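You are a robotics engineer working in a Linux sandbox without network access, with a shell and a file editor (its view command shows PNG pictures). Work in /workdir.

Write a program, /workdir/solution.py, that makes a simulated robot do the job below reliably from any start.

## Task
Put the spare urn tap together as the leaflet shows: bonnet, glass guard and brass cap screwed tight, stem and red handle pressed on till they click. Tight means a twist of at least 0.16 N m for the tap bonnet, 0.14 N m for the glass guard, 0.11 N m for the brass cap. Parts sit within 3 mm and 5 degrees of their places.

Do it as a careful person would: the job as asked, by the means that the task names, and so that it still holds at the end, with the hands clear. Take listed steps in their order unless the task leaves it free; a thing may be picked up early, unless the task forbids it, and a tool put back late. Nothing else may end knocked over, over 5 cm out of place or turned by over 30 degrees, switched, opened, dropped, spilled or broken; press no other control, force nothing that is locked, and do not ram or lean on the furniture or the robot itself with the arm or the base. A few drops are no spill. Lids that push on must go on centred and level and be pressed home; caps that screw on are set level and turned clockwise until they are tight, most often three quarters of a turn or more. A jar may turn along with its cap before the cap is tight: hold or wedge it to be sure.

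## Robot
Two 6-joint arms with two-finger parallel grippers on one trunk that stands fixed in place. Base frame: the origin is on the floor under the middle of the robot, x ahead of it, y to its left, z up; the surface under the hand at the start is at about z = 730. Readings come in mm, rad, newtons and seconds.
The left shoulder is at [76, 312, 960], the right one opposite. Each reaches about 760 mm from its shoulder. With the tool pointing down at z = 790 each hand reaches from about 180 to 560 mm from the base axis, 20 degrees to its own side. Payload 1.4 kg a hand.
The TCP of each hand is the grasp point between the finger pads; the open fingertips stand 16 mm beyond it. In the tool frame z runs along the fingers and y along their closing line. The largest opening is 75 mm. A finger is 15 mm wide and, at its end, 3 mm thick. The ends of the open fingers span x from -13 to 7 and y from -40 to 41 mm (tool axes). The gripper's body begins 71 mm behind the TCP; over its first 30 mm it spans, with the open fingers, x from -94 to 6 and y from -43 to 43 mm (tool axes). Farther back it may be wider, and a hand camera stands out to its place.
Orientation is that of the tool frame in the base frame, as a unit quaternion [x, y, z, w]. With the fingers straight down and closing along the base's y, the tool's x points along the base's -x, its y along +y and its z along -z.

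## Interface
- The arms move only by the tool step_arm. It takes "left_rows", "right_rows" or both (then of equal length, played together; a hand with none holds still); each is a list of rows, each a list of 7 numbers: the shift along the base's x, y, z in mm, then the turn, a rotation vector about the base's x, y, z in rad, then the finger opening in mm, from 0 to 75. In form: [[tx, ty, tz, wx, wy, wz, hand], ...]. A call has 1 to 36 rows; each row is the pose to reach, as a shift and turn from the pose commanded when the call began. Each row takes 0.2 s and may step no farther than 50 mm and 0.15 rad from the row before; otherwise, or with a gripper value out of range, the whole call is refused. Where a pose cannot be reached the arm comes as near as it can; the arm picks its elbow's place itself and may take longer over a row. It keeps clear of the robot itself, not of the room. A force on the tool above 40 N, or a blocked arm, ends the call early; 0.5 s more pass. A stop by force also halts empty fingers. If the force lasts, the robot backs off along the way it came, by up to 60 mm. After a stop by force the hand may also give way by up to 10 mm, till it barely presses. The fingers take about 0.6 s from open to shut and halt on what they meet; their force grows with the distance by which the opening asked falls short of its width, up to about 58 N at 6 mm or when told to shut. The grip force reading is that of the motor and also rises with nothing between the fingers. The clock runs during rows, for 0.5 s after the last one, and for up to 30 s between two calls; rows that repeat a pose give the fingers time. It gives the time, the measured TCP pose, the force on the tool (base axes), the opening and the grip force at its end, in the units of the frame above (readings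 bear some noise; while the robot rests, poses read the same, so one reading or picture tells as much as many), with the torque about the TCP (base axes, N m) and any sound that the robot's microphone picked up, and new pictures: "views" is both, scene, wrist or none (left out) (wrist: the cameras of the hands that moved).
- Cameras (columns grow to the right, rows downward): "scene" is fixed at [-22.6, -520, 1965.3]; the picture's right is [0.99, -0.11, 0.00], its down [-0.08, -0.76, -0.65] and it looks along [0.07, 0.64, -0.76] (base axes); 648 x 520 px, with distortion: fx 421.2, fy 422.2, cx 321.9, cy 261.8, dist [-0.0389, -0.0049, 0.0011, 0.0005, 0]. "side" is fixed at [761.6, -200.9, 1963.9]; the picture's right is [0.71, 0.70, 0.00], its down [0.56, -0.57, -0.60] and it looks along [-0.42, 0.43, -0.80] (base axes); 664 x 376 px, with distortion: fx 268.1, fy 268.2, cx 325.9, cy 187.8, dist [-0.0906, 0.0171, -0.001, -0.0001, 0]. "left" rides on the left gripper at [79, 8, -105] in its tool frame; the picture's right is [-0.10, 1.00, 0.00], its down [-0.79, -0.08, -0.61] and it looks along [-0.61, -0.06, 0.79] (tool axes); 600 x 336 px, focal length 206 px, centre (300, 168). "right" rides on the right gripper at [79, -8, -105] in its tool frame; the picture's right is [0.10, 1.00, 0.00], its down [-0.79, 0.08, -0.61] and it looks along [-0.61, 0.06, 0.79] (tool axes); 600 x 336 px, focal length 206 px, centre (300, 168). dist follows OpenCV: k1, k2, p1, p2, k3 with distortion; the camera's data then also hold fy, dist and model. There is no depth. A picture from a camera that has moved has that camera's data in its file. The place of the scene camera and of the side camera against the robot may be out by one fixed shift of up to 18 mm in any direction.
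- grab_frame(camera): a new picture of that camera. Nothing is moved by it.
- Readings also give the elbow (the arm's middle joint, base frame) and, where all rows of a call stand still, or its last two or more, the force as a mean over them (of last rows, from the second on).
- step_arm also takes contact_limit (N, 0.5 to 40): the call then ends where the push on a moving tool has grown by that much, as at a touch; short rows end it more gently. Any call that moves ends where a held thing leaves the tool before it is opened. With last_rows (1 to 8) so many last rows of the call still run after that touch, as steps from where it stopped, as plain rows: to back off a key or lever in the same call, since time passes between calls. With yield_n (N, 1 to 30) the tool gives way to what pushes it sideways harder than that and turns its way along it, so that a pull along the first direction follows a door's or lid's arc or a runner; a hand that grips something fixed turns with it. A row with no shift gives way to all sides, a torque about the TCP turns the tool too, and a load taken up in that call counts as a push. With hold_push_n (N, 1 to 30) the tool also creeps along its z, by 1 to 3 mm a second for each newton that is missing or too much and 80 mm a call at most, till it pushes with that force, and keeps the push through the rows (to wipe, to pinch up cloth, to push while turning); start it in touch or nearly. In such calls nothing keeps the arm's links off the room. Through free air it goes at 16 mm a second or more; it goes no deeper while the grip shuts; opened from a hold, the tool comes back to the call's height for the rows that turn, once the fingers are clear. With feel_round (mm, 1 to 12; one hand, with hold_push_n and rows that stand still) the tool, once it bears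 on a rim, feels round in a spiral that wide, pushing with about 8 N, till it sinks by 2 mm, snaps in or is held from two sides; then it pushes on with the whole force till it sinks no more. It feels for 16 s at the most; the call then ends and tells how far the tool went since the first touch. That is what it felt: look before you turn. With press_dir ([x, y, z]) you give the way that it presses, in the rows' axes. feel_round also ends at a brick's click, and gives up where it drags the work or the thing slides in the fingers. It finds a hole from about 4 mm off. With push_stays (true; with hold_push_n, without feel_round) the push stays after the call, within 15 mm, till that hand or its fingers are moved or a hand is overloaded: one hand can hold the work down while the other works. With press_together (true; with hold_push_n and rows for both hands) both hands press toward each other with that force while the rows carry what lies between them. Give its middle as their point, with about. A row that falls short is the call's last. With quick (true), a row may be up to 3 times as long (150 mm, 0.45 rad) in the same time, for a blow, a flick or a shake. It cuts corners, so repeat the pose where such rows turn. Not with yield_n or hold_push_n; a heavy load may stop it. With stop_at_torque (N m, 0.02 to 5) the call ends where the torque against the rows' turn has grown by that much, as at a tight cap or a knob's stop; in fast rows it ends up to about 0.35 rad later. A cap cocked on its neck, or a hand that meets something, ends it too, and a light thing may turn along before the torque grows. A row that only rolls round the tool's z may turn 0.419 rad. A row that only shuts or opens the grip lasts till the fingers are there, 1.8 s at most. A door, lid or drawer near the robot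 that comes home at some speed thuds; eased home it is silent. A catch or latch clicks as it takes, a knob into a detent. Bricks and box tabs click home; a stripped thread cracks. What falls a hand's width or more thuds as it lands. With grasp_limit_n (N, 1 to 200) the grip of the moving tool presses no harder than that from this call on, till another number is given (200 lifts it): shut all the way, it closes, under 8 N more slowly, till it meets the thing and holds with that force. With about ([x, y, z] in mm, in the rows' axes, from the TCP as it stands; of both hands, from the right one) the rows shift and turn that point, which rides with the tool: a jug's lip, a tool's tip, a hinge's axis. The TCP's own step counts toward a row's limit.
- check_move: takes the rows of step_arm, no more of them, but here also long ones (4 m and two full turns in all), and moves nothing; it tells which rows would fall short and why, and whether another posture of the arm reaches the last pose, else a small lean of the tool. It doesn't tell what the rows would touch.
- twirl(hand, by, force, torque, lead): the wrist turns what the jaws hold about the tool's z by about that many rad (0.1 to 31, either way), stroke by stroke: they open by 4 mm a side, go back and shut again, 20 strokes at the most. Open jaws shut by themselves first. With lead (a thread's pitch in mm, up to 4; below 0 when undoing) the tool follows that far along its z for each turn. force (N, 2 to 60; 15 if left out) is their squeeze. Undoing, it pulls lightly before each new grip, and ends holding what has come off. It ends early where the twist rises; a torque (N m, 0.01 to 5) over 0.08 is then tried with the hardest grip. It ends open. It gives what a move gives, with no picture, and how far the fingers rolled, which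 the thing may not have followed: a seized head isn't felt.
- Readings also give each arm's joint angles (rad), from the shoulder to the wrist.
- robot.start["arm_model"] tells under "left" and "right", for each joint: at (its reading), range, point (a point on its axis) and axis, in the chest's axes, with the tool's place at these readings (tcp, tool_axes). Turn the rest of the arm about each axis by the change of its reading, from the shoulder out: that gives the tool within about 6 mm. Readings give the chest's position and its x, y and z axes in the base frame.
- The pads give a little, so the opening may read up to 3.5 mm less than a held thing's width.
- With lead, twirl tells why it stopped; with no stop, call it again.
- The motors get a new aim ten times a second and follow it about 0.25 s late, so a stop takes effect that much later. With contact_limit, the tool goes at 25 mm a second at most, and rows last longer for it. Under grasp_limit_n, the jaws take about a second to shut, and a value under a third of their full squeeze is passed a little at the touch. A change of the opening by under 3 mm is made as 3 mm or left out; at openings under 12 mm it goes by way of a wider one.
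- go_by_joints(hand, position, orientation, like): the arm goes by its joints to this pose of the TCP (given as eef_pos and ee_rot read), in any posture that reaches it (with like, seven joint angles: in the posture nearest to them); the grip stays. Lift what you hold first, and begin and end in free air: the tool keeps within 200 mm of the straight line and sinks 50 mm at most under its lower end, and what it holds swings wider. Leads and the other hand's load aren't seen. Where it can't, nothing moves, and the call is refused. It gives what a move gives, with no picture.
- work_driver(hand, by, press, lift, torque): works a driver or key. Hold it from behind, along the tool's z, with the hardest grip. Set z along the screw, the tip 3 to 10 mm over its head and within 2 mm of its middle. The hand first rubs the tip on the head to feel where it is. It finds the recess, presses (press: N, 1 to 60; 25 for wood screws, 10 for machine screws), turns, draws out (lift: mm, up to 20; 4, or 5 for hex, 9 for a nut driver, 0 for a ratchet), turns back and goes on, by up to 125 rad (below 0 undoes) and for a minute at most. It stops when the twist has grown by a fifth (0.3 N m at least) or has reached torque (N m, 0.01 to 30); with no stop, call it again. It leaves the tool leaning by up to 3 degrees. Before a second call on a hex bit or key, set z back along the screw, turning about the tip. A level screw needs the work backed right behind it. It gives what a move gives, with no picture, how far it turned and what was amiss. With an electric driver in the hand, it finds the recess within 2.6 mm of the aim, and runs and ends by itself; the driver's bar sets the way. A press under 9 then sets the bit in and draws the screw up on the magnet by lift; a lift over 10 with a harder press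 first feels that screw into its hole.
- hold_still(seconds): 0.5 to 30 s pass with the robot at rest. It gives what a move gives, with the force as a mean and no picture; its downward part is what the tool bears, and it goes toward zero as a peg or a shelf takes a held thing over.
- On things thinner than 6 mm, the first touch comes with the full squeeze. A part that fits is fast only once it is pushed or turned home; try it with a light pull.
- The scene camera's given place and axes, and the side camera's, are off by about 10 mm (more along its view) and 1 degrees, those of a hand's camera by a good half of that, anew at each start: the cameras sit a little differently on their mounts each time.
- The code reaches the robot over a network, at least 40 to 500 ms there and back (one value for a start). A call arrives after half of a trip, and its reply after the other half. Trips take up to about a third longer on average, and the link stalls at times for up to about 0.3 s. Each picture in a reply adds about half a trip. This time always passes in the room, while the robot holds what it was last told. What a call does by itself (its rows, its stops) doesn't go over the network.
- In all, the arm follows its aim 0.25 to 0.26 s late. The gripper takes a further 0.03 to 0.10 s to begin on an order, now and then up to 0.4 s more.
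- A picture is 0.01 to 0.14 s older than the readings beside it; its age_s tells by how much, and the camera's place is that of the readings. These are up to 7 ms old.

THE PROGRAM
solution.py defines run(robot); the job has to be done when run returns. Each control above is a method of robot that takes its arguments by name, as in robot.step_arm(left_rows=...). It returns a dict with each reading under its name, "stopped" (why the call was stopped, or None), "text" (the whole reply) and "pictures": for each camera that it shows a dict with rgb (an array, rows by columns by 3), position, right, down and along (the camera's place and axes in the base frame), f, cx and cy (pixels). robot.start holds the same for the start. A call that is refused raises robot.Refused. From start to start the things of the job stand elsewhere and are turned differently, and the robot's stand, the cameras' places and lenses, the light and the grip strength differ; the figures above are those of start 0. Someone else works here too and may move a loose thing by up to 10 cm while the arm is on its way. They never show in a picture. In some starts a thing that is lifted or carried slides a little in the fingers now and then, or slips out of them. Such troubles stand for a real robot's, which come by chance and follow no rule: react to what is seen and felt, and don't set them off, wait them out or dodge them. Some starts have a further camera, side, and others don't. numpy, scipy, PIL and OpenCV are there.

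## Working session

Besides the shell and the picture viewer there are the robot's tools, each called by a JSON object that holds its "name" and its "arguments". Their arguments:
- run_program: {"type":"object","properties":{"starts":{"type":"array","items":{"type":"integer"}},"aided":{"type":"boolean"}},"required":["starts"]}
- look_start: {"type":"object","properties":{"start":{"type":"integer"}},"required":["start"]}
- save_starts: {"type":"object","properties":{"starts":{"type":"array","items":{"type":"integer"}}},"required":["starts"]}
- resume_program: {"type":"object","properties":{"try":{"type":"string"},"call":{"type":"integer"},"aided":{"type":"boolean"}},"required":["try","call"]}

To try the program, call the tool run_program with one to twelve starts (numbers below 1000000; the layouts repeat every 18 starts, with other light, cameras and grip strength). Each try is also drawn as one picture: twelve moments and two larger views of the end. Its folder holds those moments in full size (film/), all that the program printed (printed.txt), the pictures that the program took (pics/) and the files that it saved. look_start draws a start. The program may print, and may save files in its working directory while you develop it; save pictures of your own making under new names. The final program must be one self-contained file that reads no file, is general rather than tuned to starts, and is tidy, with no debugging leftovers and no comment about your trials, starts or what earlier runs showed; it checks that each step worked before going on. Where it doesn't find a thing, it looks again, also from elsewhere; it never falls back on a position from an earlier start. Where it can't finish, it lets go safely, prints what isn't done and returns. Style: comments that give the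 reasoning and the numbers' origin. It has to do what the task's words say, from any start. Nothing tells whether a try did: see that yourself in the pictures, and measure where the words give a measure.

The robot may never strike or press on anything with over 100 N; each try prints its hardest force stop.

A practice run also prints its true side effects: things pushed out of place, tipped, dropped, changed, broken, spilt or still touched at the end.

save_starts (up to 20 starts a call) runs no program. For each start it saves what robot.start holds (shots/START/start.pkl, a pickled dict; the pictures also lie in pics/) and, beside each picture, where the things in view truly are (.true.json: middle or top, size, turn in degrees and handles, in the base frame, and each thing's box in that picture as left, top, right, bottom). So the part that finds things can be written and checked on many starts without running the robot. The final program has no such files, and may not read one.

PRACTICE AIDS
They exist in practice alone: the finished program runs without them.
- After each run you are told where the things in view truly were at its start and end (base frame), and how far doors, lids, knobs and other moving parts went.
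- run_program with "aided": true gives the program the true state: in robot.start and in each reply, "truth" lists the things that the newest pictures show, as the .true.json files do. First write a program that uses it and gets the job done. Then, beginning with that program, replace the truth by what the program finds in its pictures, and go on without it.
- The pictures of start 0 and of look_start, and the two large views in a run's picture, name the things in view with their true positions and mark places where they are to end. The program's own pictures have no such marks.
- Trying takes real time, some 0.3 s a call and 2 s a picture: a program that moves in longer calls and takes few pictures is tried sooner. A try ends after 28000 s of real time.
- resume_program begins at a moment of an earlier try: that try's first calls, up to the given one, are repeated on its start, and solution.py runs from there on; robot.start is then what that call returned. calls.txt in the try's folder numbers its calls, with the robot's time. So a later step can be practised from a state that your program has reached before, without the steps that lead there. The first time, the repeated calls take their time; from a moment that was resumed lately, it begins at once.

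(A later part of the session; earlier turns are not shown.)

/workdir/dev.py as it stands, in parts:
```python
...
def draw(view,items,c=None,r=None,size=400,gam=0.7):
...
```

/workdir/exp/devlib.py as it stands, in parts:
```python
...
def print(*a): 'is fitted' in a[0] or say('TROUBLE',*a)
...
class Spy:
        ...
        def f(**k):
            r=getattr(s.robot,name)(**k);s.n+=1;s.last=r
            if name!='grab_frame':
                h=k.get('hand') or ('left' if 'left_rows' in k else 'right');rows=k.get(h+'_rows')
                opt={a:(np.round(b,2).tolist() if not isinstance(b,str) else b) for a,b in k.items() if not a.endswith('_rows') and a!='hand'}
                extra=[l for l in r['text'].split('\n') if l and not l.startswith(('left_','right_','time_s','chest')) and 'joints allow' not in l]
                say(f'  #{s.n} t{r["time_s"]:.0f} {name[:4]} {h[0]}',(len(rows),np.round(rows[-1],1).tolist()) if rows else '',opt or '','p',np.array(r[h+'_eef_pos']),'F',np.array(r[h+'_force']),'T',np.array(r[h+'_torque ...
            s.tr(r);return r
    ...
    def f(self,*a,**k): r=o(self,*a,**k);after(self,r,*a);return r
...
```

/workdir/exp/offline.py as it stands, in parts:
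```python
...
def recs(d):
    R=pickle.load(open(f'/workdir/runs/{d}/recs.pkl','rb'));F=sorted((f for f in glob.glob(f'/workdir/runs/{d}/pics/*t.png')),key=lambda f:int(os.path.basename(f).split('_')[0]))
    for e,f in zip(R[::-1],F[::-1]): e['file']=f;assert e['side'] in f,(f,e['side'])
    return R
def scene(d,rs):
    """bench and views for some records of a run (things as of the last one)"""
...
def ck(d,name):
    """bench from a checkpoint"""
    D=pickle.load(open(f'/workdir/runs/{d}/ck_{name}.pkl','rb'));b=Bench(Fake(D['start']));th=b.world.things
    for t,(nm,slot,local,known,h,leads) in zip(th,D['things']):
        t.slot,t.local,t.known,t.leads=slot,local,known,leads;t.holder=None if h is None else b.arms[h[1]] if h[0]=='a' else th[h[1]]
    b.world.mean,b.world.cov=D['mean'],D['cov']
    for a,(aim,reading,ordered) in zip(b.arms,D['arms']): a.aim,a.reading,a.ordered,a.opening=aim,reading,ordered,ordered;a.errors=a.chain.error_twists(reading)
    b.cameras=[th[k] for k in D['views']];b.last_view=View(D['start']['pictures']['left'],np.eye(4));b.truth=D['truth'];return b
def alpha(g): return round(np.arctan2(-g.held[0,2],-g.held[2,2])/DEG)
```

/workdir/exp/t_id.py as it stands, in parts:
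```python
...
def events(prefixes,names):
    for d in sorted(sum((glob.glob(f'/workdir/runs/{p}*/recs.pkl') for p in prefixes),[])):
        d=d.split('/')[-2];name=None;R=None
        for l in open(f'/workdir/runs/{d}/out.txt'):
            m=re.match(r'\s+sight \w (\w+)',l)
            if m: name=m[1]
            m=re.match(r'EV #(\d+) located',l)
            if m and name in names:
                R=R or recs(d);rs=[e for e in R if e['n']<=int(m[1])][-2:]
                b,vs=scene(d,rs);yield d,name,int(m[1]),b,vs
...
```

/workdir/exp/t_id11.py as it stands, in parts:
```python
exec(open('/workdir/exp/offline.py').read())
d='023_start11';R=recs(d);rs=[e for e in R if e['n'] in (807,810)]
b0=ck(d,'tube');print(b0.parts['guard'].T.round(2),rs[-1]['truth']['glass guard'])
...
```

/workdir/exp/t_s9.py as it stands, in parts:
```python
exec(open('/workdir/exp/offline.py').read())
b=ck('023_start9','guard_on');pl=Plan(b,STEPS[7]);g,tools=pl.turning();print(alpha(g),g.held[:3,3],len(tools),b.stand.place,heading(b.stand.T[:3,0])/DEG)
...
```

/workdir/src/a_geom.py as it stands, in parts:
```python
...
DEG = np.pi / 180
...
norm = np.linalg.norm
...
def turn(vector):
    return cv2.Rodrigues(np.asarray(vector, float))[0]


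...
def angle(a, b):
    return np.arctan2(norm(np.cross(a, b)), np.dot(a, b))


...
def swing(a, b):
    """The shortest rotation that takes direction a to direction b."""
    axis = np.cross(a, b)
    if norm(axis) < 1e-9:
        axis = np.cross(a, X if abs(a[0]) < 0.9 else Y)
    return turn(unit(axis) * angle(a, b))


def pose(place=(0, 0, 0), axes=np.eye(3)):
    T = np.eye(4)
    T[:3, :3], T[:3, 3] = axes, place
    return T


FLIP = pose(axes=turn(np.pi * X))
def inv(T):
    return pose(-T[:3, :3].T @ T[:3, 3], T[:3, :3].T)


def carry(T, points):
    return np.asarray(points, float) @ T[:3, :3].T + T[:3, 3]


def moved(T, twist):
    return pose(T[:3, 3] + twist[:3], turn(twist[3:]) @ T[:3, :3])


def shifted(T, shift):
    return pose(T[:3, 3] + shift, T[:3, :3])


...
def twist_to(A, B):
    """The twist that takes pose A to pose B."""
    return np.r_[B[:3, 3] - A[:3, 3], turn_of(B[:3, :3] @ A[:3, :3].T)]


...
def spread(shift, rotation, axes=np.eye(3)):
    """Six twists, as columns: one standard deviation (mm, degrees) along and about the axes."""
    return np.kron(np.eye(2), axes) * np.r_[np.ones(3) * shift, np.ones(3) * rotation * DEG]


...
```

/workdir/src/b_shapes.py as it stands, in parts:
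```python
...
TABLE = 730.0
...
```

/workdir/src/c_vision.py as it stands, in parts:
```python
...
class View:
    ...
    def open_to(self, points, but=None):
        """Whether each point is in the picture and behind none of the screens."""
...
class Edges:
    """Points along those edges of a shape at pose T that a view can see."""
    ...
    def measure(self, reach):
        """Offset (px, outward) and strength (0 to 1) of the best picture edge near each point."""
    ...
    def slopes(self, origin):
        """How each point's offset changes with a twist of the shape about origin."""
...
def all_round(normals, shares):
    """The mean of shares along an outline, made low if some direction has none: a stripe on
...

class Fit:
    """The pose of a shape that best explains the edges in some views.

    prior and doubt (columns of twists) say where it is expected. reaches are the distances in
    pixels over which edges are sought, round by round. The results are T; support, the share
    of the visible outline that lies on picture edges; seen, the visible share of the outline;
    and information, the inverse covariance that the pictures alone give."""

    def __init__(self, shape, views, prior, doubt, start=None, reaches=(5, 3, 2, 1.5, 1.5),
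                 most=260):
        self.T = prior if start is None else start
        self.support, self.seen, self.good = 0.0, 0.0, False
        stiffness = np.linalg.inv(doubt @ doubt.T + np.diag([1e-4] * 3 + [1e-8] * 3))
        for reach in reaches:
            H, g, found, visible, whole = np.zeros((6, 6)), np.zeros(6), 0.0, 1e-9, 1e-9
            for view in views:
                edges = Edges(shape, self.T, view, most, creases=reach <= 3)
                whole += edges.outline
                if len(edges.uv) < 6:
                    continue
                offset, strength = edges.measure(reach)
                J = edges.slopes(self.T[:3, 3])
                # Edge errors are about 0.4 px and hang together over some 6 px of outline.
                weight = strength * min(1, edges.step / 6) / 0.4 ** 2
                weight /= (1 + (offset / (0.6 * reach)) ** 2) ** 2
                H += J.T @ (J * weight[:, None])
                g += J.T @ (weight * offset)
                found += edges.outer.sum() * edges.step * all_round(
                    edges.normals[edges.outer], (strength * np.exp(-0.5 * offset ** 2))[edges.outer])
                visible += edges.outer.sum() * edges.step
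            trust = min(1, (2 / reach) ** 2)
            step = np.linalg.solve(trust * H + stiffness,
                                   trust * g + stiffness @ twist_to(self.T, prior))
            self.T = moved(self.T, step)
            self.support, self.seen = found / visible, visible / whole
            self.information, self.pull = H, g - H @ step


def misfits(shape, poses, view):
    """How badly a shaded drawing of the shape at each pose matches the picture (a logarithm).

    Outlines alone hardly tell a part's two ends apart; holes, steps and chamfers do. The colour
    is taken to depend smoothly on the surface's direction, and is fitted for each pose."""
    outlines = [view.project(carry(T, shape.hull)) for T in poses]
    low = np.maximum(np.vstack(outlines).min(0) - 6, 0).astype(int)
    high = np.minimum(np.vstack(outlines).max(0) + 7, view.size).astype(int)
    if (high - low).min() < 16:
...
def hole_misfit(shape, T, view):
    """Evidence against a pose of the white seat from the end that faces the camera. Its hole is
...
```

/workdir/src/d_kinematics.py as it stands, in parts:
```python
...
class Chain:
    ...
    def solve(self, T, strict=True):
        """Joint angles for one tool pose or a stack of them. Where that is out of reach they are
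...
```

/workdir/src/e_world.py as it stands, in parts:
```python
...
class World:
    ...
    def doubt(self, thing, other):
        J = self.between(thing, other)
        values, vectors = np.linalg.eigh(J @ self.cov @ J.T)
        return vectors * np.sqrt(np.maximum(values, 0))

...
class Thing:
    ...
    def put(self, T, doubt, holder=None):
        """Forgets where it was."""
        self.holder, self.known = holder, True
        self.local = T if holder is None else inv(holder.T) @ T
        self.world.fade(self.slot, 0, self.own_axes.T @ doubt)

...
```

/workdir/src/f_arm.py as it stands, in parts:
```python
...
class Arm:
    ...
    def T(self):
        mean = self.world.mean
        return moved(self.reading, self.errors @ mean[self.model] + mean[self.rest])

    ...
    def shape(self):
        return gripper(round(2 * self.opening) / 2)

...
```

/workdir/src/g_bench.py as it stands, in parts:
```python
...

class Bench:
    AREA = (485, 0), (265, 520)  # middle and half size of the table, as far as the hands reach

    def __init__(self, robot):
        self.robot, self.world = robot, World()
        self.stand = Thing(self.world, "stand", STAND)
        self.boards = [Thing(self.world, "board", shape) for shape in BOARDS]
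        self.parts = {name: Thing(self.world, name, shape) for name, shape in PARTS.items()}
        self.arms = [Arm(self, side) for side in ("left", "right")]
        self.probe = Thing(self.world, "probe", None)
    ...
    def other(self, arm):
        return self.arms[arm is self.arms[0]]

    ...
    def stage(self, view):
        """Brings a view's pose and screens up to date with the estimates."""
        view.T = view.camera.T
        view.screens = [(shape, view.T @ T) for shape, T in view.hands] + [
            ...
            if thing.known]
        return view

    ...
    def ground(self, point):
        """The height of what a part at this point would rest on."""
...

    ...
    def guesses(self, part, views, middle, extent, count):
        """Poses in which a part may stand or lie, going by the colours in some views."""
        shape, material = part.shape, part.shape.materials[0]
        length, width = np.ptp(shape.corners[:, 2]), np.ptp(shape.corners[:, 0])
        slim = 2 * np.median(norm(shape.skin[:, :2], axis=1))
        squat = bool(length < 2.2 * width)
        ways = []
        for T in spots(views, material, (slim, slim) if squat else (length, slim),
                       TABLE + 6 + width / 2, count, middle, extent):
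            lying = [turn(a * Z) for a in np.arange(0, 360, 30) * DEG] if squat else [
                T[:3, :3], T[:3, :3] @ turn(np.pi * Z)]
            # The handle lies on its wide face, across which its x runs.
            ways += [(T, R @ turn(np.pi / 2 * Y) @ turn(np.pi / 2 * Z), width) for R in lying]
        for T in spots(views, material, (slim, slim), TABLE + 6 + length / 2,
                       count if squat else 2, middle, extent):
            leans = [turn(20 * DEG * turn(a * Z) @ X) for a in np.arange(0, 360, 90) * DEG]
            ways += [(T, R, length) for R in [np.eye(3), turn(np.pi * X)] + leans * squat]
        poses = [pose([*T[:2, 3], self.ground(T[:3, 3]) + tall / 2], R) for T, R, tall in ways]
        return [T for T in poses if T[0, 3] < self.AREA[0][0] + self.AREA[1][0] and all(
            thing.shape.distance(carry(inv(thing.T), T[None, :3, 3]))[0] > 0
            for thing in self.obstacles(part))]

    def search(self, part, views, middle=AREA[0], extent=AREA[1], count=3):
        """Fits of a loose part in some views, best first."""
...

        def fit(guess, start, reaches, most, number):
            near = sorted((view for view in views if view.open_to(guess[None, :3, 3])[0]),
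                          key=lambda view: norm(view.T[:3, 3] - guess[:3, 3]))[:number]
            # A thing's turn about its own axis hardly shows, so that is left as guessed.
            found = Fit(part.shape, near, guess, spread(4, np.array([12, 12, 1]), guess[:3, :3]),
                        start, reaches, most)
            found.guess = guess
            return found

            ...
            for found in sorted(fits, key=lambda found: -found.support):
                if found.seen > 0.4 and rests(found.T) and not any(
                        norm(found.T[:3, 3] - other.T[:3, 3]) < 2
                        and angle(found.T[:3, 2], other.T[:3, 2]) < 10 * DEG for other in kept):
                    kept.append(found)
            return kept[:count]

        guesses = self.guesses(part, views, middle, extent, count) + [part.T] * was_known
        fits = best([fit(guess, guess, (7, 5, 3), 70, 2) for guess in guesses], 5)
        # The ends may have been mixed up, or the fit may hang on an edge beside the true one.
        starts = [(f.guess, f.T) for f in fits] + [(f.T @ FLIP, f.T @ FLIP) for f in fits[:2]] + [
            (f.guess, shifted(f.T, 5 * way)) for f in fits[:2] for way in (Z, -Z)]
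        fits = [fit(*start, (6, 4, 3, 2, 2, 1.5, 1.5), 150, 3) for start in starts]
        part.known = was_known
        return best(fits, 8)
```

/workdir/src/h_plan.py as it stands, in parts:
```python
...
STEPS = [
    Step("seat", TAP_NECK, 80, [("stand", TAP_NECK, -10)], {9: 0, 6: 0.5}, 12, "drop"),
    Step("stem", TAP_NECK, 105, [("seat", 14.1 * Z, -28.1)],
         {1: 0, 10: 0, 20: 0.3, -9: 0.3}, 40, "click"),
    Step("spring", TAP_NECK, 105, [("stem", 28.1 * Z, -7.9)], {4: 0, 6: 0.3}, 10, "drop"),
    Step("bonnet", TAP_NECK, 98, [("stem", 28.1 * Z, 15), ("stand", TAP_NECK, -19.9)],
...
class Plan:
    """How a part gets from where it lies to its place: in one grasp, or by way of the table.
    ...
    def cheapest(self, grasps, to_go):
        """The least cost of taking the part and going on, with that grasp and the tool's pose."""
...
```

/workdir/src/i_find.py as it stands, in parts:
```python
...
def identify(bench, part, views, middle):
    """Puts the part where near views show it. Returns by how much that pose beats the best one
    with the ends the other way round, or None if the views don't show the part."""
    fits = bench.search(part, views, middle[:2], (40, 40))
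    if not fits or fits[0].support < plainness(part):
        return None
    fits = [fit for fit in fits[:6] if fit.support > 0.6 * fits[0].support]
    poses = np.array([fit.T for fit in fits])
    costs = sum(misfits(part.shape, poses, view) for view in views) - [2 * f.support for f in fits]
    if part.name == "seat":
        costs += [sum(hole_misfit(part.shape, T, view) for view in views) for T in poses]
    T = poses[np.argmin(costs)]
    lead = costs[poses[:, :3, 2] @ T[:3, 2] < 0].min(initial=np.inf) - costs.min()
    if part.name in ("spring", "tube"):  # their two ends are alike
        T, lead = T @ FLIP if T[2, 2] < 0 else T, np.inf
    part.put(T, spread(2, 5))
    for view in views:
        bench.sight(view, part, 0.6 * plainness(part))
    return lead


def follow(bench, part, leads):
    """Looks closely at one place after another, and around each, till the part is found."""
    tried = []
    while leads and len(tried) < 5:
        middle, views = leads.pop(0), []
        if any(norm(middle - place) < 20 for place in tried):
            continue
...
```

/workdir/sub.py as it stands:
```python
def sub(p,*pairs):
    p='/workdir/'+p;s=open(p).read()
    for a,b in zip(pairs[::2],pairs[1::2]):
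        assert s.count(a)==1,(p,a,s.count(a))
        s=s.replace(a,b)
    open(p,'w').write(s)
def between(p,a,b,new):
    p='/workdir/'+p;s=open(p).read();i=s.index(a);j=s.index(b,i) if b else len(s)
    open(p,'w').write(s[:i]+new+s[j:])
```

```bash
cd /workdir; export OMP_NUM_THREADS=1; cat > exp/t_id2.py <<'E'
# regression of identify on all located events; argv: part filter, half (0/1), noise
exec(open('/workdir/exp/offline.py').read())
import re,time
if len(sys.argv)>4: exec(open(sys.argv[4]).read())
names=sys.argv[1].split(',');half=int(sys.argv[2]);noise=float(sys.argv[3]);cases=[]
for d in sorted(glob.glob('/workdir/runs/02[1-9]_start*')+glob.glob('/workdir/runs/03*_start*')):
    d=os.path.basename(d)
    if not os.path.exists(f'/workdir/runs/{d}/ck_survey.pkl'): continue
    L=open(f'/workdir/runs/{d}/out.txt').read().split('\n');R=None;prev=0
    for k,l in enumerate(L):
        m=re.match(r'EV #(\d+) (\w+)',l)
        if not m: continue
        n=int(m[1])
        if m[2]=='located':
            name=re.search(r'sight . (\w+)',L[k-1])[1]
            if name in names or names==['all']:
                ns=sorted({int(os.path.basename(f)[1:5]) for f in glob.glob(f'/workdir/runs/{d}/v*_{name}*.jpg')});ns=[x for x in ns if prev<x<=n][-4:]
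                cases.append((d,name,ns))
        prev=n
RR={};out=[];t0=time.time()
for k,(d,name,ns) in enumerate(cases):
    if k%2!=half: continue
    if d not in RR: RR={d:recs(d)}
    rs=[e for e in RR[d] if e['n'] in ns];rng=np.random.default_rng(k)
    if name not in rs[-1]['things']: continue
    ref=rs[-1]['things'][name][0]
    if (d,ns[-1])==('023_start11',810): ref=pose([297,172.6,745],swing(Z,np.array([.5,.86,0])))
    rs=[{**e,'T':moved(e['T'],rng.normal(size=6)*noise*np.r_[1,1,1,[.15*DEG]*3])} for e in rs]
    b,vs=scene(d,rs);p=b.parts[name];p.known=False
    for v in vs: v.camera.put(v.camera.T,spread(1,.2))
    lead=identify(b,p,vs[:2],ref[:3,3]);lead2=lead
    if lead is not None and lead<1 and len(vs)>2: lead2=identify(b,p,vs,ref[:3,3])
    if lead2 is None: out.append(f'{d[:3]}_{d[9:]}#{ns[-1]} {name} NONE');continue
    a=angle(p.T[:3,2],ref[:3,2])/DEG;e=norm(p.place-ref[:3,3])
    if name in('spring','tube'): a=min(a,180-a)
    if a>12 or e>4 or lead2<0.5: out.append(f'{d[:3]}_{d[9:]}#{ns[-1]} {name} ang{a:.0f} e{e:.0f} lead{lead:.1f}/{lead2:.1f} v{len(vs)}')
print(len(cases),'cases',round(time.time()-t0),'s');print('\n'.join(out))
E
(python3 exp/t_id2.py all 0 0.8 > /tmp/i0.txt 2>&1 & python3 exp/t_id2.py all 1 0.8 > /tmp/i1.txt 2>&1; wait); cat /tmp/i0.txt /tmp/i1.txt
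```

```text
178 cases 73 s
021_0#751 guard NONE
021_2#90 seat ang173 e2 lead0.1/0.1 v2
022_13#176 stem NONE
022_13#817 guard ang178 e8 lead0.8/0.8 v2
022_14#268 bonnet NONE
022_15#452 handle NONE
022_6#768 guard NONE
022_7#104 seat NONE
022_7#127 seat ang97 e6 lead0.7/1.1 v3
022_7#144 seat NONE
023_11#254 spring NONE
023_11#673 guard ang0 e1 lead0.5/0.2 v4
023_11#759 tube ang2 e19 leadinf/inf v2
023_3#408 handle ang0 e0 lead0.2/0.2 v2
023_3#838 bush NONE
178 cases 79 s
021_0#258 bonnet NONE
021_0#677 tube ang1 e5 leadinf/inf v2
021_1#108 stem NONE
022_13#780 guard NONE
022_14#75 seat ang86 e12 lead7.0/7.0 v4
022_14#548 guard NONE
022_14#640 tube NONE
022_15#196 spring ang16 e1 leadinf/inf v2
022_15#772 tube ang2 e15 leadinf/inf v2
022_6#312 bonnet NONE
022_7#116 seat NONE
022_7#136 seat NONE
022_7#152 seat NONE
023_10#450 handle ang1 e1 lead0.1/0.1 v2
023_10#627 bush NONE
023_11#810 guard ang2 e7 lead0.4/0.4 v2
023_5#159 stem ang2 e6 lead1.4/1.4 v2
023_5#313 bonnet NONE
023_9#621 guard ang0 e1 lead0.1/0.4 v4
```

```bash
cd /workdir; export OMP_NUM_THREADS=1; python3 - <<'E'
from sub import *
between('exp/t_id2.py',"                ns=sorted(","        prev=n","""                c=0
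                while re.match(r'    sight . '+name,L[k-1-c]): c+=1
                cases.append((d,name,(n,c)))
""")
sub('exp/t_id2.py',"rs=[e for e in RR[d] if e['n'] in ns];","rs=[e for e in RR[d] if e['n']<=ns[0]][-ns[1]:];ns=[e['n'] for e in rs];")
E
cat > /tmp/rid.sh <<'E'
cd /workdir; export OMP_NUM_THREADS=1
(python3 exp/t_id2.py $1 0 $2 $3 > /tmp/i0.txt 2>&1 & python3 exp/t_id2.py $1 1 $2 $3 > /tmp/i1.txt 2>&1; wait); cat /tmp/i0.txt /tmp/i1.txt
E
bash /tmp/rid.sh all 0.8
```

```text
178 cases 75 s
021_0#751 guard NONE
021_2#90 seat ang173 e2 lead0.1/0.1 v2
022_13#817 guard ang178 e8 lead0.8/0.8 v2
022_14#268 bonnet NONE
022_6#768 guard NONE
023_11#673 guard ang0 e1 lead0.5/0.2 v4
023_11#759 tube ang2 e19 leadinf/inf v2
023_3#408 handle ang0 e0 lead0.2/0.2 v2
023_3#838 bush NONE
178 cases 82 s
021_0#258 bonnet NONE
021_0#677 tube ang1 e5 leadinf/inf v2
021_1#108 stem NONE
022_13#780 guard NONE
022_14#75 seat ang70 e4 lead1.9/1.9 v2
022_14#548 guard NONE
022_14#640 tube NONE
022_15#196 spring ang16 e1 leadinf/inf v2
022_15#772 tube ang2 e15 leadinf/inf v2
022_6#312 bonnet NONE
023_10#450 handle ang1 e1 lead0.1/0.1 v2
023_11#810 guard ang2 e7 lead0.4/0.4 v2
023_5#159 stem ang2 e6 lead1.4/1.4 v2
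023_5#313 bonnet NONE
023_9#621 guard ang0 e1 lead0.1/0.4 v4
```

```bash
cd /workdir; cp -r src /tmp/src_023; python3 - <<'E'
from sub import *
between('src/c_vision.py','class Fit:','def misfits(','''class Fit:
    """The pose of a shape that best explains the edges in some views.

    prior and doubt (columns of twists) say where it is expected. reaches are the distances in
    pixels over which edges are sought, round by round. Each view may be off the others by play
    (mm). The results are T; poses, the same as each view has it; support, the share of the
    visible outline that lies on picture edges; seen, the visible share of the outline; and
    information, the inverse covariance that the pictures alone give."""

    def __init__(self, shape, views, prior, doubt, start=None, reaches=(5, 3, 2, 1.5, 1.5),
                 most=260, play=0.0):
        self.T = prior if start is None else start
        self.support, self.seen, self.good = 0.0, 0.0, False
        stiffness = np.linalg.inv(doubt @ doubt.T + np.diag([1e-4] * 3 + [1e-8] * 3))
        give = spread(play, play / 4) ** 2
        slips = np.zeros((len(views), 6))
        for reach in reaches:
            trust, found, visible, whole = min(1, (2 / reach) ** 2), 0.0, 1e-9, 1e-9
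            H, g = np.zeros((len(views), 6, 6)), np.zeros((len(views), 6))
            for k, view in enumerate(views):
                T = moved(self.T, slips[k])
                edges = Edges(shape, T, view, most, creases=reach <= 3)
                whole += edges.outline
                if len(edges.uv) < 6:
                    continue
                offset, strength = edges.measure(reach)
                J = edges.slopes(T[:3, 3])
                # Edge errors are about 0.4 px and hang together over some 6 px of outline.
                weight = trust * strength * min(1, edges.step / 6) / 0.4 ** 2
                weight /= (1 + (offset / (0.6 * reach)) ** 2) ** 2
                own = J.T @ (J * weight[:, None])
                damp = np.linalg.inv(np.eye(6) + own @ give)
                H[k], g[k] = damp @ own, damp @ (J.T @ (weight * offset) + own @ slips[k])
                shares = strength * np.exp(-0.5 * offset ** 2)
                length = edges.outer.sum() * edges.step
                found += length * all_round(edges.normals[edges.outer], shares[edges.outer])
                visible += length
            step = np.linalg.solve(H.sum(0) + stiffness,
                                   g.sum(0) + stiffness @ twist_to(self.T, prior))
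            self.T, slips = moved(self.T, step), (g - H @ step) @ give
            self.support, self.seen = found / visible, visible / whole
            self.information, self.pull = H.sum(0), (g - H @ step).sum(0)
        self.poses = {view: moved(self.T, slip) for view, slip in zip(views, slips)}


''')
sub('src/g_bench.py','''                        start, reaches, most)
''','''                        start, reaches, most, play=PLAY)
''','''class Bench:
''','''PLAY=0.8
WIDE=()
class Bench:
''','''(7, 5, 3), 70, 2)''','''WIDE+(7, 5, 3), 70, 2)''','''(6, 4, 3, 2, 2, 1.5, 1.5), 150, 3)''','''WIDE+(6, 4, 3, 2, 2, 1.5, 1.5), 150, 3)''')
sub('src/i_find.py','''    costs = sum(misfits(part.shape, poses, view) for view in views) - [2 * f.support for f in fits]
    if part.name == "seat":
        costs += [sum(hole_misfit(part.shape, T, view) for view in views) for T in poses]
''','''    costs = -2 * np.array([fit.support for fit in fits])
    for view in views:
        seen = [fit.poses.get(view, fit.T) for fit in fits]
        costs += misfits(part.shape, seen, view)
        if part.name == "seat":
            costs += [hole_misfit(part.shape, T, view) for T in seen]
''')
E
bash /tmp/rid.sh all 0.8; echo "PLAY=1.3" > /tmp/v.py;  bash /tmp/rid.sh all 0.8 /tmp/v.py
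```

```text
178 cases 73 s
021_0#751 guard NONE
021_1#566 guard NONE
021_2#90 seat ang173 e2 lead0.1/0.1 v2
022_13#817 guard ang179 e8 lead0.6/0.6 v2
022_6#768 guard NONE
023_11#673 guard ang0 e1 lead0.5/0.3 v4
023_11#759 tube ang0 e11 leadinf/inf v2
023_3#838 bush NONE
178 cases 82 s
021_1#108 stem NONE
021_1#254 bonnet NONE
021_1#702 guard ang0 e1 lead0.5/0.5 v2
022_13#780 guard ang174 e2 leadinf/inf v2
022_14#75 seat ang19 e1 lead0.4/0.4 v2
022_14#548 guard NONE
022_14#640 tube NONE
022_15#196 spring ang19 e1 leadinf/inf v2
022_15#772 tube ang0 e13 leadinf/inf v2
022_6#558 guard ang1 e1 lead0.2/0.4 v4
023_11#810 guard ang2 e7 leadinf/inf v2
023_5#313 bonnet ang2 e6 lead2.2/2.2 v2
023_5#577 guard ang1 e3 lead0.4/0.3 v4
023_9#621 guard ang0 e1 lead0.1/0.3 v4
178 cases 74 s
021_0#751 guard NONE
021_1#566 guard NONE
021_2#90 seat ang173 e1 lead0.1/0.1 v2
022_13#817 guard ang179 e8 lead0.8/0.8 v2
022_15#842 guard ang1 e1 lead0.4/0.4 v2
022_6#660 bush ang14 e1 lead2.1/2.1 v2
022_6#768 guard NONE
023_11#673 guard ang0 e1 lead0.4/0.3 v4
023_11#759 tube ang4 e9 leadinf/inf v2
023_3#838 bush NONE
178 cases 86 s
021_0#677 tube ang1 e5 leadinf/inf v2
021_1#108 stem NONE
021_1#254 bonnet NONE
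022_13#780 guard NONE
022_14#75 seat ang13 e3 lead1.4/1.4 v2
022_14#548 guard NONE
022_14#640 tube NONE
022_15#196 spring ang19 e1 leadinf/inf v2
022_15#772 tube ang0 e13 leadinf/inf v2
022_6#558 guard ang1 e1 lead0.2/0.4 v4
023_11#810 guard ang3 e8 leadinf/inf v2
023_5#313 bonnet ang2 e4 lead2.0/2.0 v2
023_5#577 guard ang1 e3 lead0.4/0.1 v4
023_9#621 guard ang0 e0 lead0.1/0.2 v4
```

```bash
cd /workdir; export OMP_NUM_THREADS=1; python3 - <<'E'
s=open('/workdir/exp/t_id2.py').read()
i=s.index('RR={}');open('/workdir/exp/cases.py','w').write(s[s.index('import re'):i].replace("if len(sys.argv)>4: exec(open(sys.argv[4]).read())\n","").replace("names=sys.argv[1].split(',');half=int(sys.argv[2]);noise=float(sys.argv[3]);","")+'''
def each(half=None,noise=0.8):
    RR={}
    for k,(d,name,ns) in enumerate(cases):
        if half is not None and k%2!=half: continue
        if d not in RR: RR={d:recs(d)}
        rs=[e for e in RR[d] if e['n']<=ns[0]][-ns[1]:];ns=[e['n'] for e in rs];rng=np.random.default_rng(k)
        if name not in rs[-1]['things']: continue
        ref=rs[-1]['things'][name][0]
        if (d,ns[-1])==('023_start11',810): ref=pose([297,172.6,745],swing(Z,np.array([.5,.86,0])))
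        rs=[{**e,'T':moved(e['T'],rng.normal(size=6)*noise*np.r_[1,1,1,[.15*DEG]*3])} for e in rs]
        b,vs=scene(d,rs);p=b.parts[name];p.known=False
        for v in vs: v.camera.put(v.camera.T,spread(1,.2));b.stage(v)
        yield f'{d[:3]}_{d[9:]}#{ns[-1]}',b,p,vs,ref
''')
E
cat > exp/t_id3.py <<'E'
exec(open('/workdir/exp/offline.py').read())
names=sys.argv[1].split(',');exec(open('/workdir/exp/cases.py').read())
ims=[]
for tag,b,p,vs,ref in each(None,0.8):
    vs=vs[:2];F=[]
    for T in(ref,ref@FLIP):
        F.append(max((Fit(p.shape,vs,T,spread(4,np.array([12,12,1]),T[:3,:3]),shifted(T,s*T[:3,2]),(9,6,4,3,2,2,1.5,1.5),150,play=1) for s in(0,-4,4)),key=lambda f:f.support))
    m=sum(misfits(p.shape,[f.poses[v] for f in F],v) for v in vs)
    print(tag,'z%.0f'%(ref[2,3]-730),'sup %.2f/%.2f'%(F[0].support,F[1].support),'mis %.2f'%(m[1]-m[0]),end=' | ')
    if F[0].support<0.42: ims+=[draw(v,[(p.shape,F[0].poses[v])],ref[:3,3],p.shape.radius+15,200) for v in vs]
ims=ims[:24];ims+=[0*ims[0]]*(-len(ims)%6)
cv2.imwrite('/tmp/a.png',np.vstack([np.hstack(ims[k:k+6]) for k in range(0,len(ims),6)]))
E
python3 exp/t_id3.py guard
```

```text
021_0#585 z20 sup 0.64/0.44 mis 0.14 | 021_0#751 z15 sup 0.55/0.47 mis 0.05 | 021_1#566 z19 sup 0.57/0.50 mis 0.16 | 021_1#702 z14 sup 0.57/0.43 mis 0.31 | 021_4#550 z20 sup 0.63/0.49 mis 0.19 | 021_4#712 z16 sup 0.64/0.46 mis 0.25 | 022_13#780 z13 sup 0.56/0.39 mis 0.03 | 022_13#817 z14 sup 0.47/0.35 mis 0.13 | 022_14#548 z20 sup 0.34/0.30 mis 0.07 | 022_14#696 z15 sup 0.64/0.40 mis 0.22 | 022_15#541 z23 sup 0.53/0.44 mis 0.24 | 022_15#842 z16 sup 0.58/0.41 mis 0.09 | 022_6#558 z22 sup 0.56/0.52 mis 0.08 | 022_6#768 z17 sup 0.47/0.39 mis 0.23 | 023_10#569 z22 sup 0.61/0.50 mis 0.23 | 023_11#673 z22 sup 0.63/0.52 mis 0.19 | 023_11#810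 z15 sup 0.56/0.33 mis 0.23 | 023_3#503 z21 sup 0.66/0.48 mis 0.05 | 023_3#1001 z16 sup 0.55/0.36 mis 0.33 | 023_5#577 z21 sup 0.64/0.44 mis 0.19 | 023_5#717 z15 sup 0.54/0.40 mis 0.06 | 023_8#561 z22 sup 0.61/0.47 mis 0.29 | 023_8#706 z14 sup 0.50/0.32 mis 0.14 | 023_9#594 z20 sup 0.59/0.46 mis 0.16 | 023_9#621 z20 sup 0.61/0.46 mis -0.01 | 023_9#762 z15 sup 0.43/0.30 mis 0.14 | 
```

View /tmp/a.png

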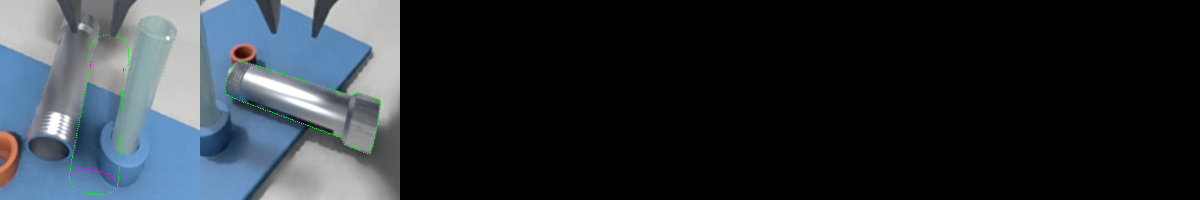

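```bash
cd /workdir; for v in "PLAY=1;WIDE=(10,)" "PLAY=1;WIDE=(14,10)"; do echo "$v" > /tmp/v.py; echo "== $v"; bash /tmp/rid.sh guard,stem,tube,bonnet,handle 0.8 /tmp/v.py; done
```

```text
== PLAY=1;WIDE=(10,)
93 cases 51 s
021_0#677 tube ang1 e5 leadinf/inf v2
021_1#108 stem NONE
022_14#548 guard NONE
022_15#772 tube ang2 e14 leadinf/inf v2
022_6#558 guard ang1 e1 lead0.2/0.4 v4
023_3#1001 guard NONE
023_5#313 bonnet ang2 e4 leadinf/inf v2
023_5#577 guard ang1 e2 lead0.4/0.3 v4
023_9#621 guard ang0 e1 lead0.3/0.4 v4
93 cases 44 s
021_0#751 guard NONE
022_13#817 guard ang179 e8 lead0.6/0.6 v2
022_14#640 tube NONE
023_11#759 tube ang1 e6 leadinf/inf v2
== PLAY=1;WIDE=(14,10)
93 cases 59 s
021_0#677 tube ang1 e5 leadinf/inf v2
021_1#108 stem NONE
022_13#356 bonnet ang1 e11 leadinf/inf v2
022_14#548 guard NONE
022_15#772 tube ang2 e14 leadinf/inf v2
022_6#558 guard ang1 e1 lead0.2/0.5 v4
023_5#313 bonnet ang2 e4 lead1.9/1.9 v2
023_5#577 guard ang1 e2 lead0.4/0.3 v4
023_9#621 guard ang0 e2 lead0.2/0.4 v4
93 cases 50 s
021_0#751 guard NONE
022_13#817 guard ang179 e8 lead0.9/0.9 v2
022_14#640 tube NONE
```

```bash
cd /workdir; export OMP_NUM_THREADS=1; cat > exp/t_id4.py <<'E'
exec(open('/workdir/exp/offline.py').read())
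PLAY=1;WIDE=(10,)
names=['guard','stem','tube','bonnet','bush'];exec(open('/workdir/exp/cases.py').read())
want=sys.argv[1].split(',');ims=[]
cases=[c for c in cases if any(f'{c[0][:3]}_{c[0][9:]}'==w.split('#')[0] and abs(c[2][0]-int(w.split('#')[1]))<3 for w in want)]
for tag,b,p,vs,ref in each(None,0.8):
    vs=vs[:2];G=b.guesses(p,vs,ref[:2,3],(40,40),3);fits=b.search(p,vs,ref[:2,3],(40,40))
    print(tag,p.name,'ref',ref[:3,3].round(),ref[:3,2].round(2),'ground',b.ground(ref[:3,3]))
    print('  guesses',[(twist_to(ref,g)[:3].round().tolist(),round(angle(g[:3,2],ref[:3,2])/DEG)) for g in G if norm(g[:3,3]-ref[:3,3])<25][:6])
    print('  fits',[(twist_to(ref,f.T)[:3].round().tolist(),round(angle(f.T[:3,2],ref[:3,2])/DEG),round(f.support,2)) for f in fits][:4])
    ims+=[draw(v,[(p.shape,ref)],ref[:3,3],p.shape.radius+25,200) for v in vs]
ims+=[0*ims[0]]*(-len(ims)%6)
cv2.imwrite('/tmp/a.png',np.vstack([np.hstack(ims[k:k+6]) for k in range(0,len(ims),6)]))
E
python3 exp/t_id4.py 021_0#751,022_13#817,022_14#640,021_1#108,023_3#1001,022_15#772,023_3#838,023_5#313,022_13#356
```

```text
021_0#751 guard ref [299. 171. 745.] [ 0.   -1.   -0.03] ground 730.0
  guesses [([4.0, 0.0, 1.0], 150), ([4.0, 0.0, 1.0], 30)]
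  fits [([5.0, 0.0, -2.0], 30, np.float64(0.17)), ([5.0, -0.0, 1.0], 29, np.float64(0.16)), ([4.0, 1.0, -1.0], 154, np.float64(0.15)), ([-40.0, -43.0, 3.0], 78, np.float64(0.15))]
021_1#108 stem ref [518. 364. 737.] [ 0.89 -0.44 -0.13] ground 730.0
  guesses [([8.0, -12.0, 1.0], 27), ([8.0, -12.0, 1.0], 153), ([-18.0, 10.0, 1.0], 160), ([-18.0, 10.0, 1.0], 20)]
  fits [([-17.0, 8.0, 3.0], 178, np.float64(0.31)), ([-13.0, 7.0, 0.0], 8, np.float64(0.18)), ([-15.0, 7.0, 2.0], 27, np.float64(0.17)), ([-16.0, 7.0, 2.0], 161, np.float64(0.15))]
022_13#356 bonnet ref [669. 173. 750.] [ 0.01 -0.    1.  ] ground 730.0
  guesses [([-12.0, -4.0, -2.0], 89), ([-12.0, -4.0, -2.0], 89), ([-12.0, -4.0, -2.0], 90), ([-12.0, -4.0, -2.0], 90), ([-12.0, -4.0, -2.0], 91), ([-12.0, -4.0, -2.0], 91)]
  fits [([-1.0, 1.0, 1.0], 0, np.float64(0.56)), ([-3.0, -0.0, -0.0], 3, np.float64(0.47)), ([-10.0, -2.0, 2.0], 95, np.float64(0.28)), ([-9.0, -5.0, 1.0], 175, np.float64(0.23))]
022_13#817 guard ref [301. 167. 744.] [ 0.5   0.87 -0.04] ground 730.0
  guesses [([0.0, 0.0, 1.0], 2), ([0.0, 0.0, 1.0], 178)]
  fits [([-0.0, -1.0, 1.0], 0, np.float64(0.48)), ([-2.0, -4.0, 2.0], 3, np.float64(0.43)), ([-0.0, -3.0, 2.0], 178, np.float64(0.33)), ([-10.0, -11.0, 38.0], 96, np.float64(0.19))]
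022_14#640 tube ref [ 477. -242.  784.] [0.02 0.01 1.  ] ground 738.0
  guesses []
  fits []
022_15#772 tube ref [ 471. -344.  783.] [-0.01  0.    1.  ] ground 738.0
  guesses [([23.0, -3.0, 0.0], 1), ([23.0, -3.0, 0.0], 179), ([8.0, -1.0, 0.0], 1), ([8.0, -1.0, 0.0], 179)]
  fits [([-1.0, 1.0, -0.0], 179, np.float64(0.49)), ([1.0, 1.0, -2.0], 179, np.float64(0.44)), ([1.0, 1.0, -2.0], 3, np.float64(0.31)), ([6.0, -1.0, -6.0], 7, np.float64(0.29))]
023_3#838 bush ref [505. 115. 736.] [-0. -0.  1.] ground 730.0
  guesses [([-1.0, 5.0, 4.0], 90), ([-1.0, 5.0, 4.0], 90), ([-1.0, 5.0, 4.0], 90), ([-1.0, 5.0, 4.0], 90), ([-1.0, 5.0, 4.0], 90), ([-1.0, 5.0, 4.0], 90)]
  fits [([1.0, 1.0, -3.0], 1, np.float64(0.86)), ([1.0, 1.0, -3.0], 178, np.float64(0.85)), ([0.0, 2.0, 1.0], 84, np.float64(0.56)), ([-3.0, -2.0, 6.0], 97, np.float64(0.32))]
023_3#1001 guard ref [298. 194. 746.] [ 0.38 -0.92 -0.1 ] ground 730.0
  guesses [([4.0, 0.0, -1.0], 170), ([4.0, 0.0, -1.0], 10)]
  fits [([1.0, 2.0, -2.0], 2, np.float64(0.43)), ([-0.0, -2.0, -0.0], 5, np.float64(0.4)), ([1.0, 1.0, 0.0], 5, np.float64(0.28)), ([-36.0, -9.0, 38.0], 99, np.float64(0.09))]
023_5#313 bonnet ref [413. 390. 756.] [-0.36  0.01  0.93] ground 730.0
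  guesses [([-4.0, -4.0, -8.0], 111), ([-4.0, -4.0, -8.0], 108), ([-4.0, -4.0, -8.0], 100), ([-4.0, -4.0, -8.0], 89), ([-4.0, -4.0, -8.0], 79), ([-4.0, -4.0, -8.0], 71)]
  fits [([-2.0, -3.0, -3.0], 1, np.float64(0.48)), ([1.0, -7.0, -9.0], 96, np.float64(0.27)), ([1.0, -3.0, -10.0], 90, np.float64(0.27)), ([6.0, 7.0, -8.0], 114, np.float64(0.22))]
```

View /tmp/a.png

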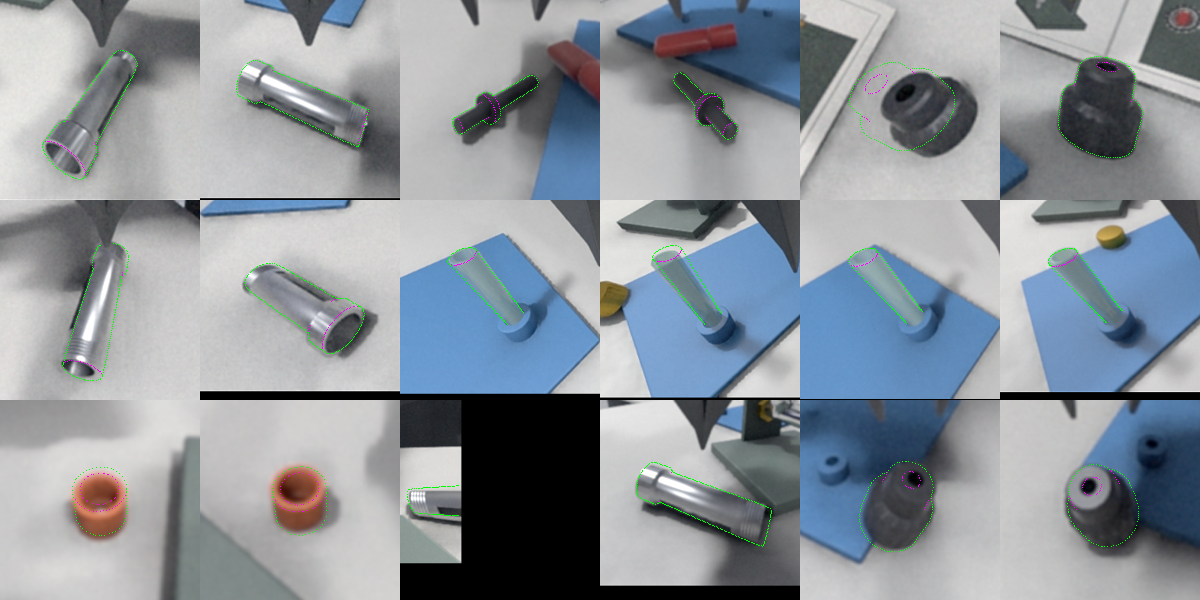

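```bash
cd /workdir; python3 - <<'E'
from sub import *
sub('src/g_bench.py','''PLAY=0.8
WIDE=()
''','','''            lying = [turn(a * Z) for a in np.arange(0, 360, 30) * DEG] if squat else [
                T[:3, :3], T[:3, :3] @ turn(np.pi * Z)]
''','''            yaws = np.arange(0, 360, 30) if squat else np.array([0, 180, -20, 200])
            lying = [T[:3, :3] @ turn(yaw * Z) for yaw in yaws * DEG]
''')
between('src/g_bench.py','        def fit(guess, start, reaches, most, number):',None,'''        def fit(guess, start, fine=True):
            near = sorted((view for view in views if view.open_to(guess[None, :3, 3])[0]),
                          key=lambda view: norm(view.T[:3, 3] - guess[:3, 3]))[:2 + fine]
            reaches = (10,) * bool(part.shape.radius > 25) + (
                (6, 4, 3, 2, 2, 1.5, 1.5) if fine else (7, 5, 3))
            # A thing's turn about its own axis hardly shows, so that is left as guessed.
            found = Fit(part.shape, near, guess, spread(4, np.array([12, 12, 1]), guess[:3, :3]),
                        start, reaches, 150 if fine else 70, play=1.0)
            found.guess = guess
            return found

        def rests(T):
            low = carry(T, part.shape.hull)[:, 2].min()
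            return TABLE - 4 < low < self.ground(T[:3, 3]) + 12

        def best(fits, count):
            kept = []
            for found in sorted(fits, key=lambda found: -found.support):
                if found.seen > 0.4 and rests(found.T) and not any(
                        norm(found.T[:3, 3] - other.T[:3, 3]) < 2
                        and angle(found.T[:3, 2], other.T[:3, 2]) < 10 * DEG for other in kept):
                    kept.append(found)
            return kept[:count]

        guesses = self.guesses(part, views, middle, extent, count) + [part.T] * was_known
        rough = best([fit(guess, guess, fine=False) for guess in guesses], 5)
        # The ends may have been mixed up, or the fit may hang on an edge beside the true one.
        fits = best([fit(f.guess, f.T) for f in rough]
                    + [fit(f.T @ FLIP, f.T @ FLIP) for f in rough[:2]]
                    + [fit(f.guess, shifted(f.T, 5 * way)) for f in rough[:2] for way in (Z, -Z)], 8)
        fits += [fit(T, shifted(T, along * T[:3, 2])) for f in fits[:1] for T in (f.T, f.T @ FLIP)
                 for along in np.array([-0.12, 0, 0.12]) * part.shape.radius]
        part.known = was_known
        return best(fits, 8)
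''')
E
bash /tmp/rid.sh all 0.8
```

```text
178 cases 91 s
021_2#90 seat ang173 e2 lead0.1/0.1 v2
021_4#550 guard ang1 e2 lead0.5/0.5 v2
022_6#768 guard ang12 e9 lead0.4/0.4 v2
023_11#673 guard ang0 e1 lead0.5/0.3 v4
023_11#759 tube ang2 e10 leadinf/inf v2
023_3#838 bush NONE
023_3#1001 guard NONE
178 cases 104 s
021_0#677 tube ang1 e5 leadinf/inf v2
021_1#108 stem NONE
022_14#548 guard NONE
022_14#640 tube NONE
022_15#196 spring ang18 e1 leadinf/inf v2
022_15#772 tube ang2 e15 leadinf/inf v2
022_6#558 guard ang1 e1 lead0.2/0.4 v4
023_5#313 bonnet ang2 e4 lead1.8/1.8 v2
023_5#577 guard ang1 e3 lead0.4/0.4 v4
023_9#621 guard ang0 e1 lead0.2/0.2 v4
```

```bash
cd /workdir; export OMP_NUM_THREADS=1; python3 - <<'E'
from sub import *
between('src/i_find.py','    fits = [fit for fit in fits[:6]','    part.put(T, spread(2, 5))\n    for view','''    if part.name in ("spring", "tube"):  # their two ends are alike
        T, lead = fits[0].T @ (FLIP if fits[0].T[2, 2] < 0 else np.eye(4)), np.inf
    else:
        fits = [fit for fit in fits if fit.support > 0.55 * fits[0].support]
        costs = -2 * np.array([fit.support for fit in fits])
        for view in views:
            poses = [fit.poses.get(view, fit.T) for fit in fits]
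            costs += misfits(part.shape, poses, view)
            if part.name == "seat":
                costs += [hole_misfit(part.shape, T, view) for T in poses]
        T = fits[np.argmin(costs)].T
        reversed_ = np.array([fit.T[:3, 2] @ T[:3, 2] < 0 for fit in fits])
        lead = costs[reversed_].min(initial=np.inf) - costs.min()
''')
E
cat > exp/t_rest.py <<'E'
exec(open('/workdir/exp/offline.py').read())
if len(sys.argv)>2: exec(sys.argv[2])
b=ck('023_start10','survey')
for p in b.parts.values(): p.known=False
for st in STEPS:
    if sys.argv[1]!='all' and st.name not in sys.argv[1].split(','): continue
    p=b.parts[st.name];p.put(pose([400,0,750]),spread(1,1));pl=Plan(b,st);c=p.shape.corners;print(st.name,len(pl.grasps),'final',pl.final.min().round(1),sorted({alpha(g) for g in pl.grasps})[::3])
    for xy in((330,60),(480,-420),(620,-420),(660,-150)):
        o=[]
        for nm,R in [('up',np.eye(3)),('down',turn(np.pi*X))]+[(str(a),turn(a*DEG*Z)@turn(np.pi/2*Y)@turn(np.pi/2*Z)) for a in range(0,360,60)]:
            P=np.array([*xy,0.]);P[2]=b.ground(P)-(c@R[2]).min();p.put(pose(P,R),spread(1,1))
            r=pl.cheapest(pl.grasps,pl.to_go);o.append(f'{nm}:{r[0]:.0f}')
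        print('  ',xy,' '.join(o))
    p.known=False
E
python3 exp/t_rest.py all
```

```text
seat 564 final 2.7 [-172, -150, -128, -105, -82, -60, -38, -15, 7, 30, 52, 75, 97, 120, 142, 165]
   (330, 60) up:3 down:inf 0:4 60:4 120:4 180:7 240:4 300:4
   (480, -420) up:3 down:inf 0:6 60:4 120:5 180:5 240:4 300:5
   (620, -420) up:3 down:inf 0:7 60:9 120:5 180:5 240:5 300:7
   (660, -150) up:3 down:inf 0:7 60:9 120:6 180:5 240:5 300:10
stem 948 final 0.9 [-172, -150, -128, -105, -82, -60, -38, -15, 7, 30, 52, 75, 97, 120, 142, 165]
   (330, 60) up:1 down:7 0:3 60:2 120:3 180:5 240:2 300:2
   (480, -420) up:1 down:7 0:4 60:3 120:4 180:4 240:2 300:3
   (620, -420) up:1 down:7 0:7 60:4 120:4 180:3 240:3 300:7
   (660, -150) up:1 down:7 0:7 60:8 120:4 180:4 240:4 300:5
spring 564 final 0.8 [-172, -150, -128, -105, -82, -60, -38, -15, 7, 30, 52, 75, 97, 120, 142, 165]
   (330, 60) up:1 down:inf 0:3 60:2 120:3 180:7 240:3 300:3
   (480, -420) up:1 down:inf 0:4 60:3 120:4 180:4 240:3 300:4
   (620, -420) up:1 down:inf 0:7 60:8 120:4 180:3 240:3 300:7
   (660, -150) up:1 down:inf 0:8 60:9 120:5 180:4 240:5 300:10
bonnet 464 final 1.0 [-172, -150, -128, -105, -82, -60, -38, -15, 7, 30, 52, 75, 97, 120, 142, 165]
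   (330, 60) up:1 down:6 0:2 60:2 120:2 180:5 240:2 300:2
   (480, -420) up:1 down:6 0:4 60:2 120:3 180:3 240:2 300:3
   (620, -420) up:1 down:6 0:5 60:3 120:3 180:3 240:2 300:5
   (660, -150) up:1 down:6 0:5 60:6 120:3 180:3 240:3 300:4
handle 1468 final 1.0 [-172, -150, -128, -105, -82, -60, -38, -15, 7, 30, 52, 75, 97, 120, 142, 165]
   (330, 60) up:2 down:7 0:3 60:2 120:7 180:7 240:2 300:3
   (480, -420) up:1 down:8 0:6 60:7 120:7 180:7 240:7 300:7
   (620, -420) up:1 down:inf 0:7 60:inf 120:7 180:7 240:inf 300:7
   (660, -150) up:1 down:inf 0:7 60:8 120:inf 180:7 240:8 300:inf
bush 282 final 2.0 [-172, -150, -128, -105, -82, -60, -38, -15, 7, 30, 52, 75, 97, 120, 142, 165]
   (330, 60) up:3 down:inf 0:4 60:4 120:5 180:7 240:4 300:4
   (480, -420) up:3 down:inf 0:6 60:4 120:5 180:5 240:4 300:5
   (620, -420) up:3 down:inf 0:8 60:9 120:5 180:5 240:5 300:8
   (660, -150) up:3 down:inf 0:8 60:9 120:6 180:5 240:5 300:10
tube 814 final 0.8 [-172, -150, -128, -105, -82, -60, -38, -15, 7, 30, 52, 75, 97, 120, 142, 165]
   (330, 60) up:1 down:8 0:3 60:3 120:3 180:7 240:3 300:3
   (480, -420) up:1 down:8 0:4 60:3 120:4 180:4 240:3 300:4
   (620, -420) up:1 down:8 0:7 60:8 120:4 180:4 240:3 300:8
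   (660, -150) up:1 down:8 0:8 60:9 120:5 180:5 240:6 300:10
guard 732 final 1.0 [-172, -150, -128, -105, -82, -60, -38, -15, 7, 30, 52, 75, 97, 120, 142, 165]
   (330, 60) up:2 down:6 0:2 60:2 120:2 180:5 240:2 300:2
   (480, -420) up:2 down:6 0:3 60:2 120:5 180:5 240:2 300:3
   (620, -420) up:1 down:6 0:5 60:4 120:5 180:5 240:2 300:5
   (660, -150) up:2 down:6 0:5 60:6 120:3 180:5 240:5 300:4
cap 282 final 0.9 [-172, -150, -128, -105, -82, -60, -38, -15, 7, 30, 52, 75, 97, 120, 142, 165]
   (330, 60) up:1 down:inf 0:2 60:2 120:2 180:5 240:2 300:2
   (480, -420) up:2 down:inf 0:3 60:2 120:4 180:4 240:2 300:3
   (620, -420) up:1 down:inf 0:5 60:4 120:4 180:4 240:2 300:5
   (660, -150) up:2 down:inf 0:5 60:6 120:3 180:5 240:4 300:5
```

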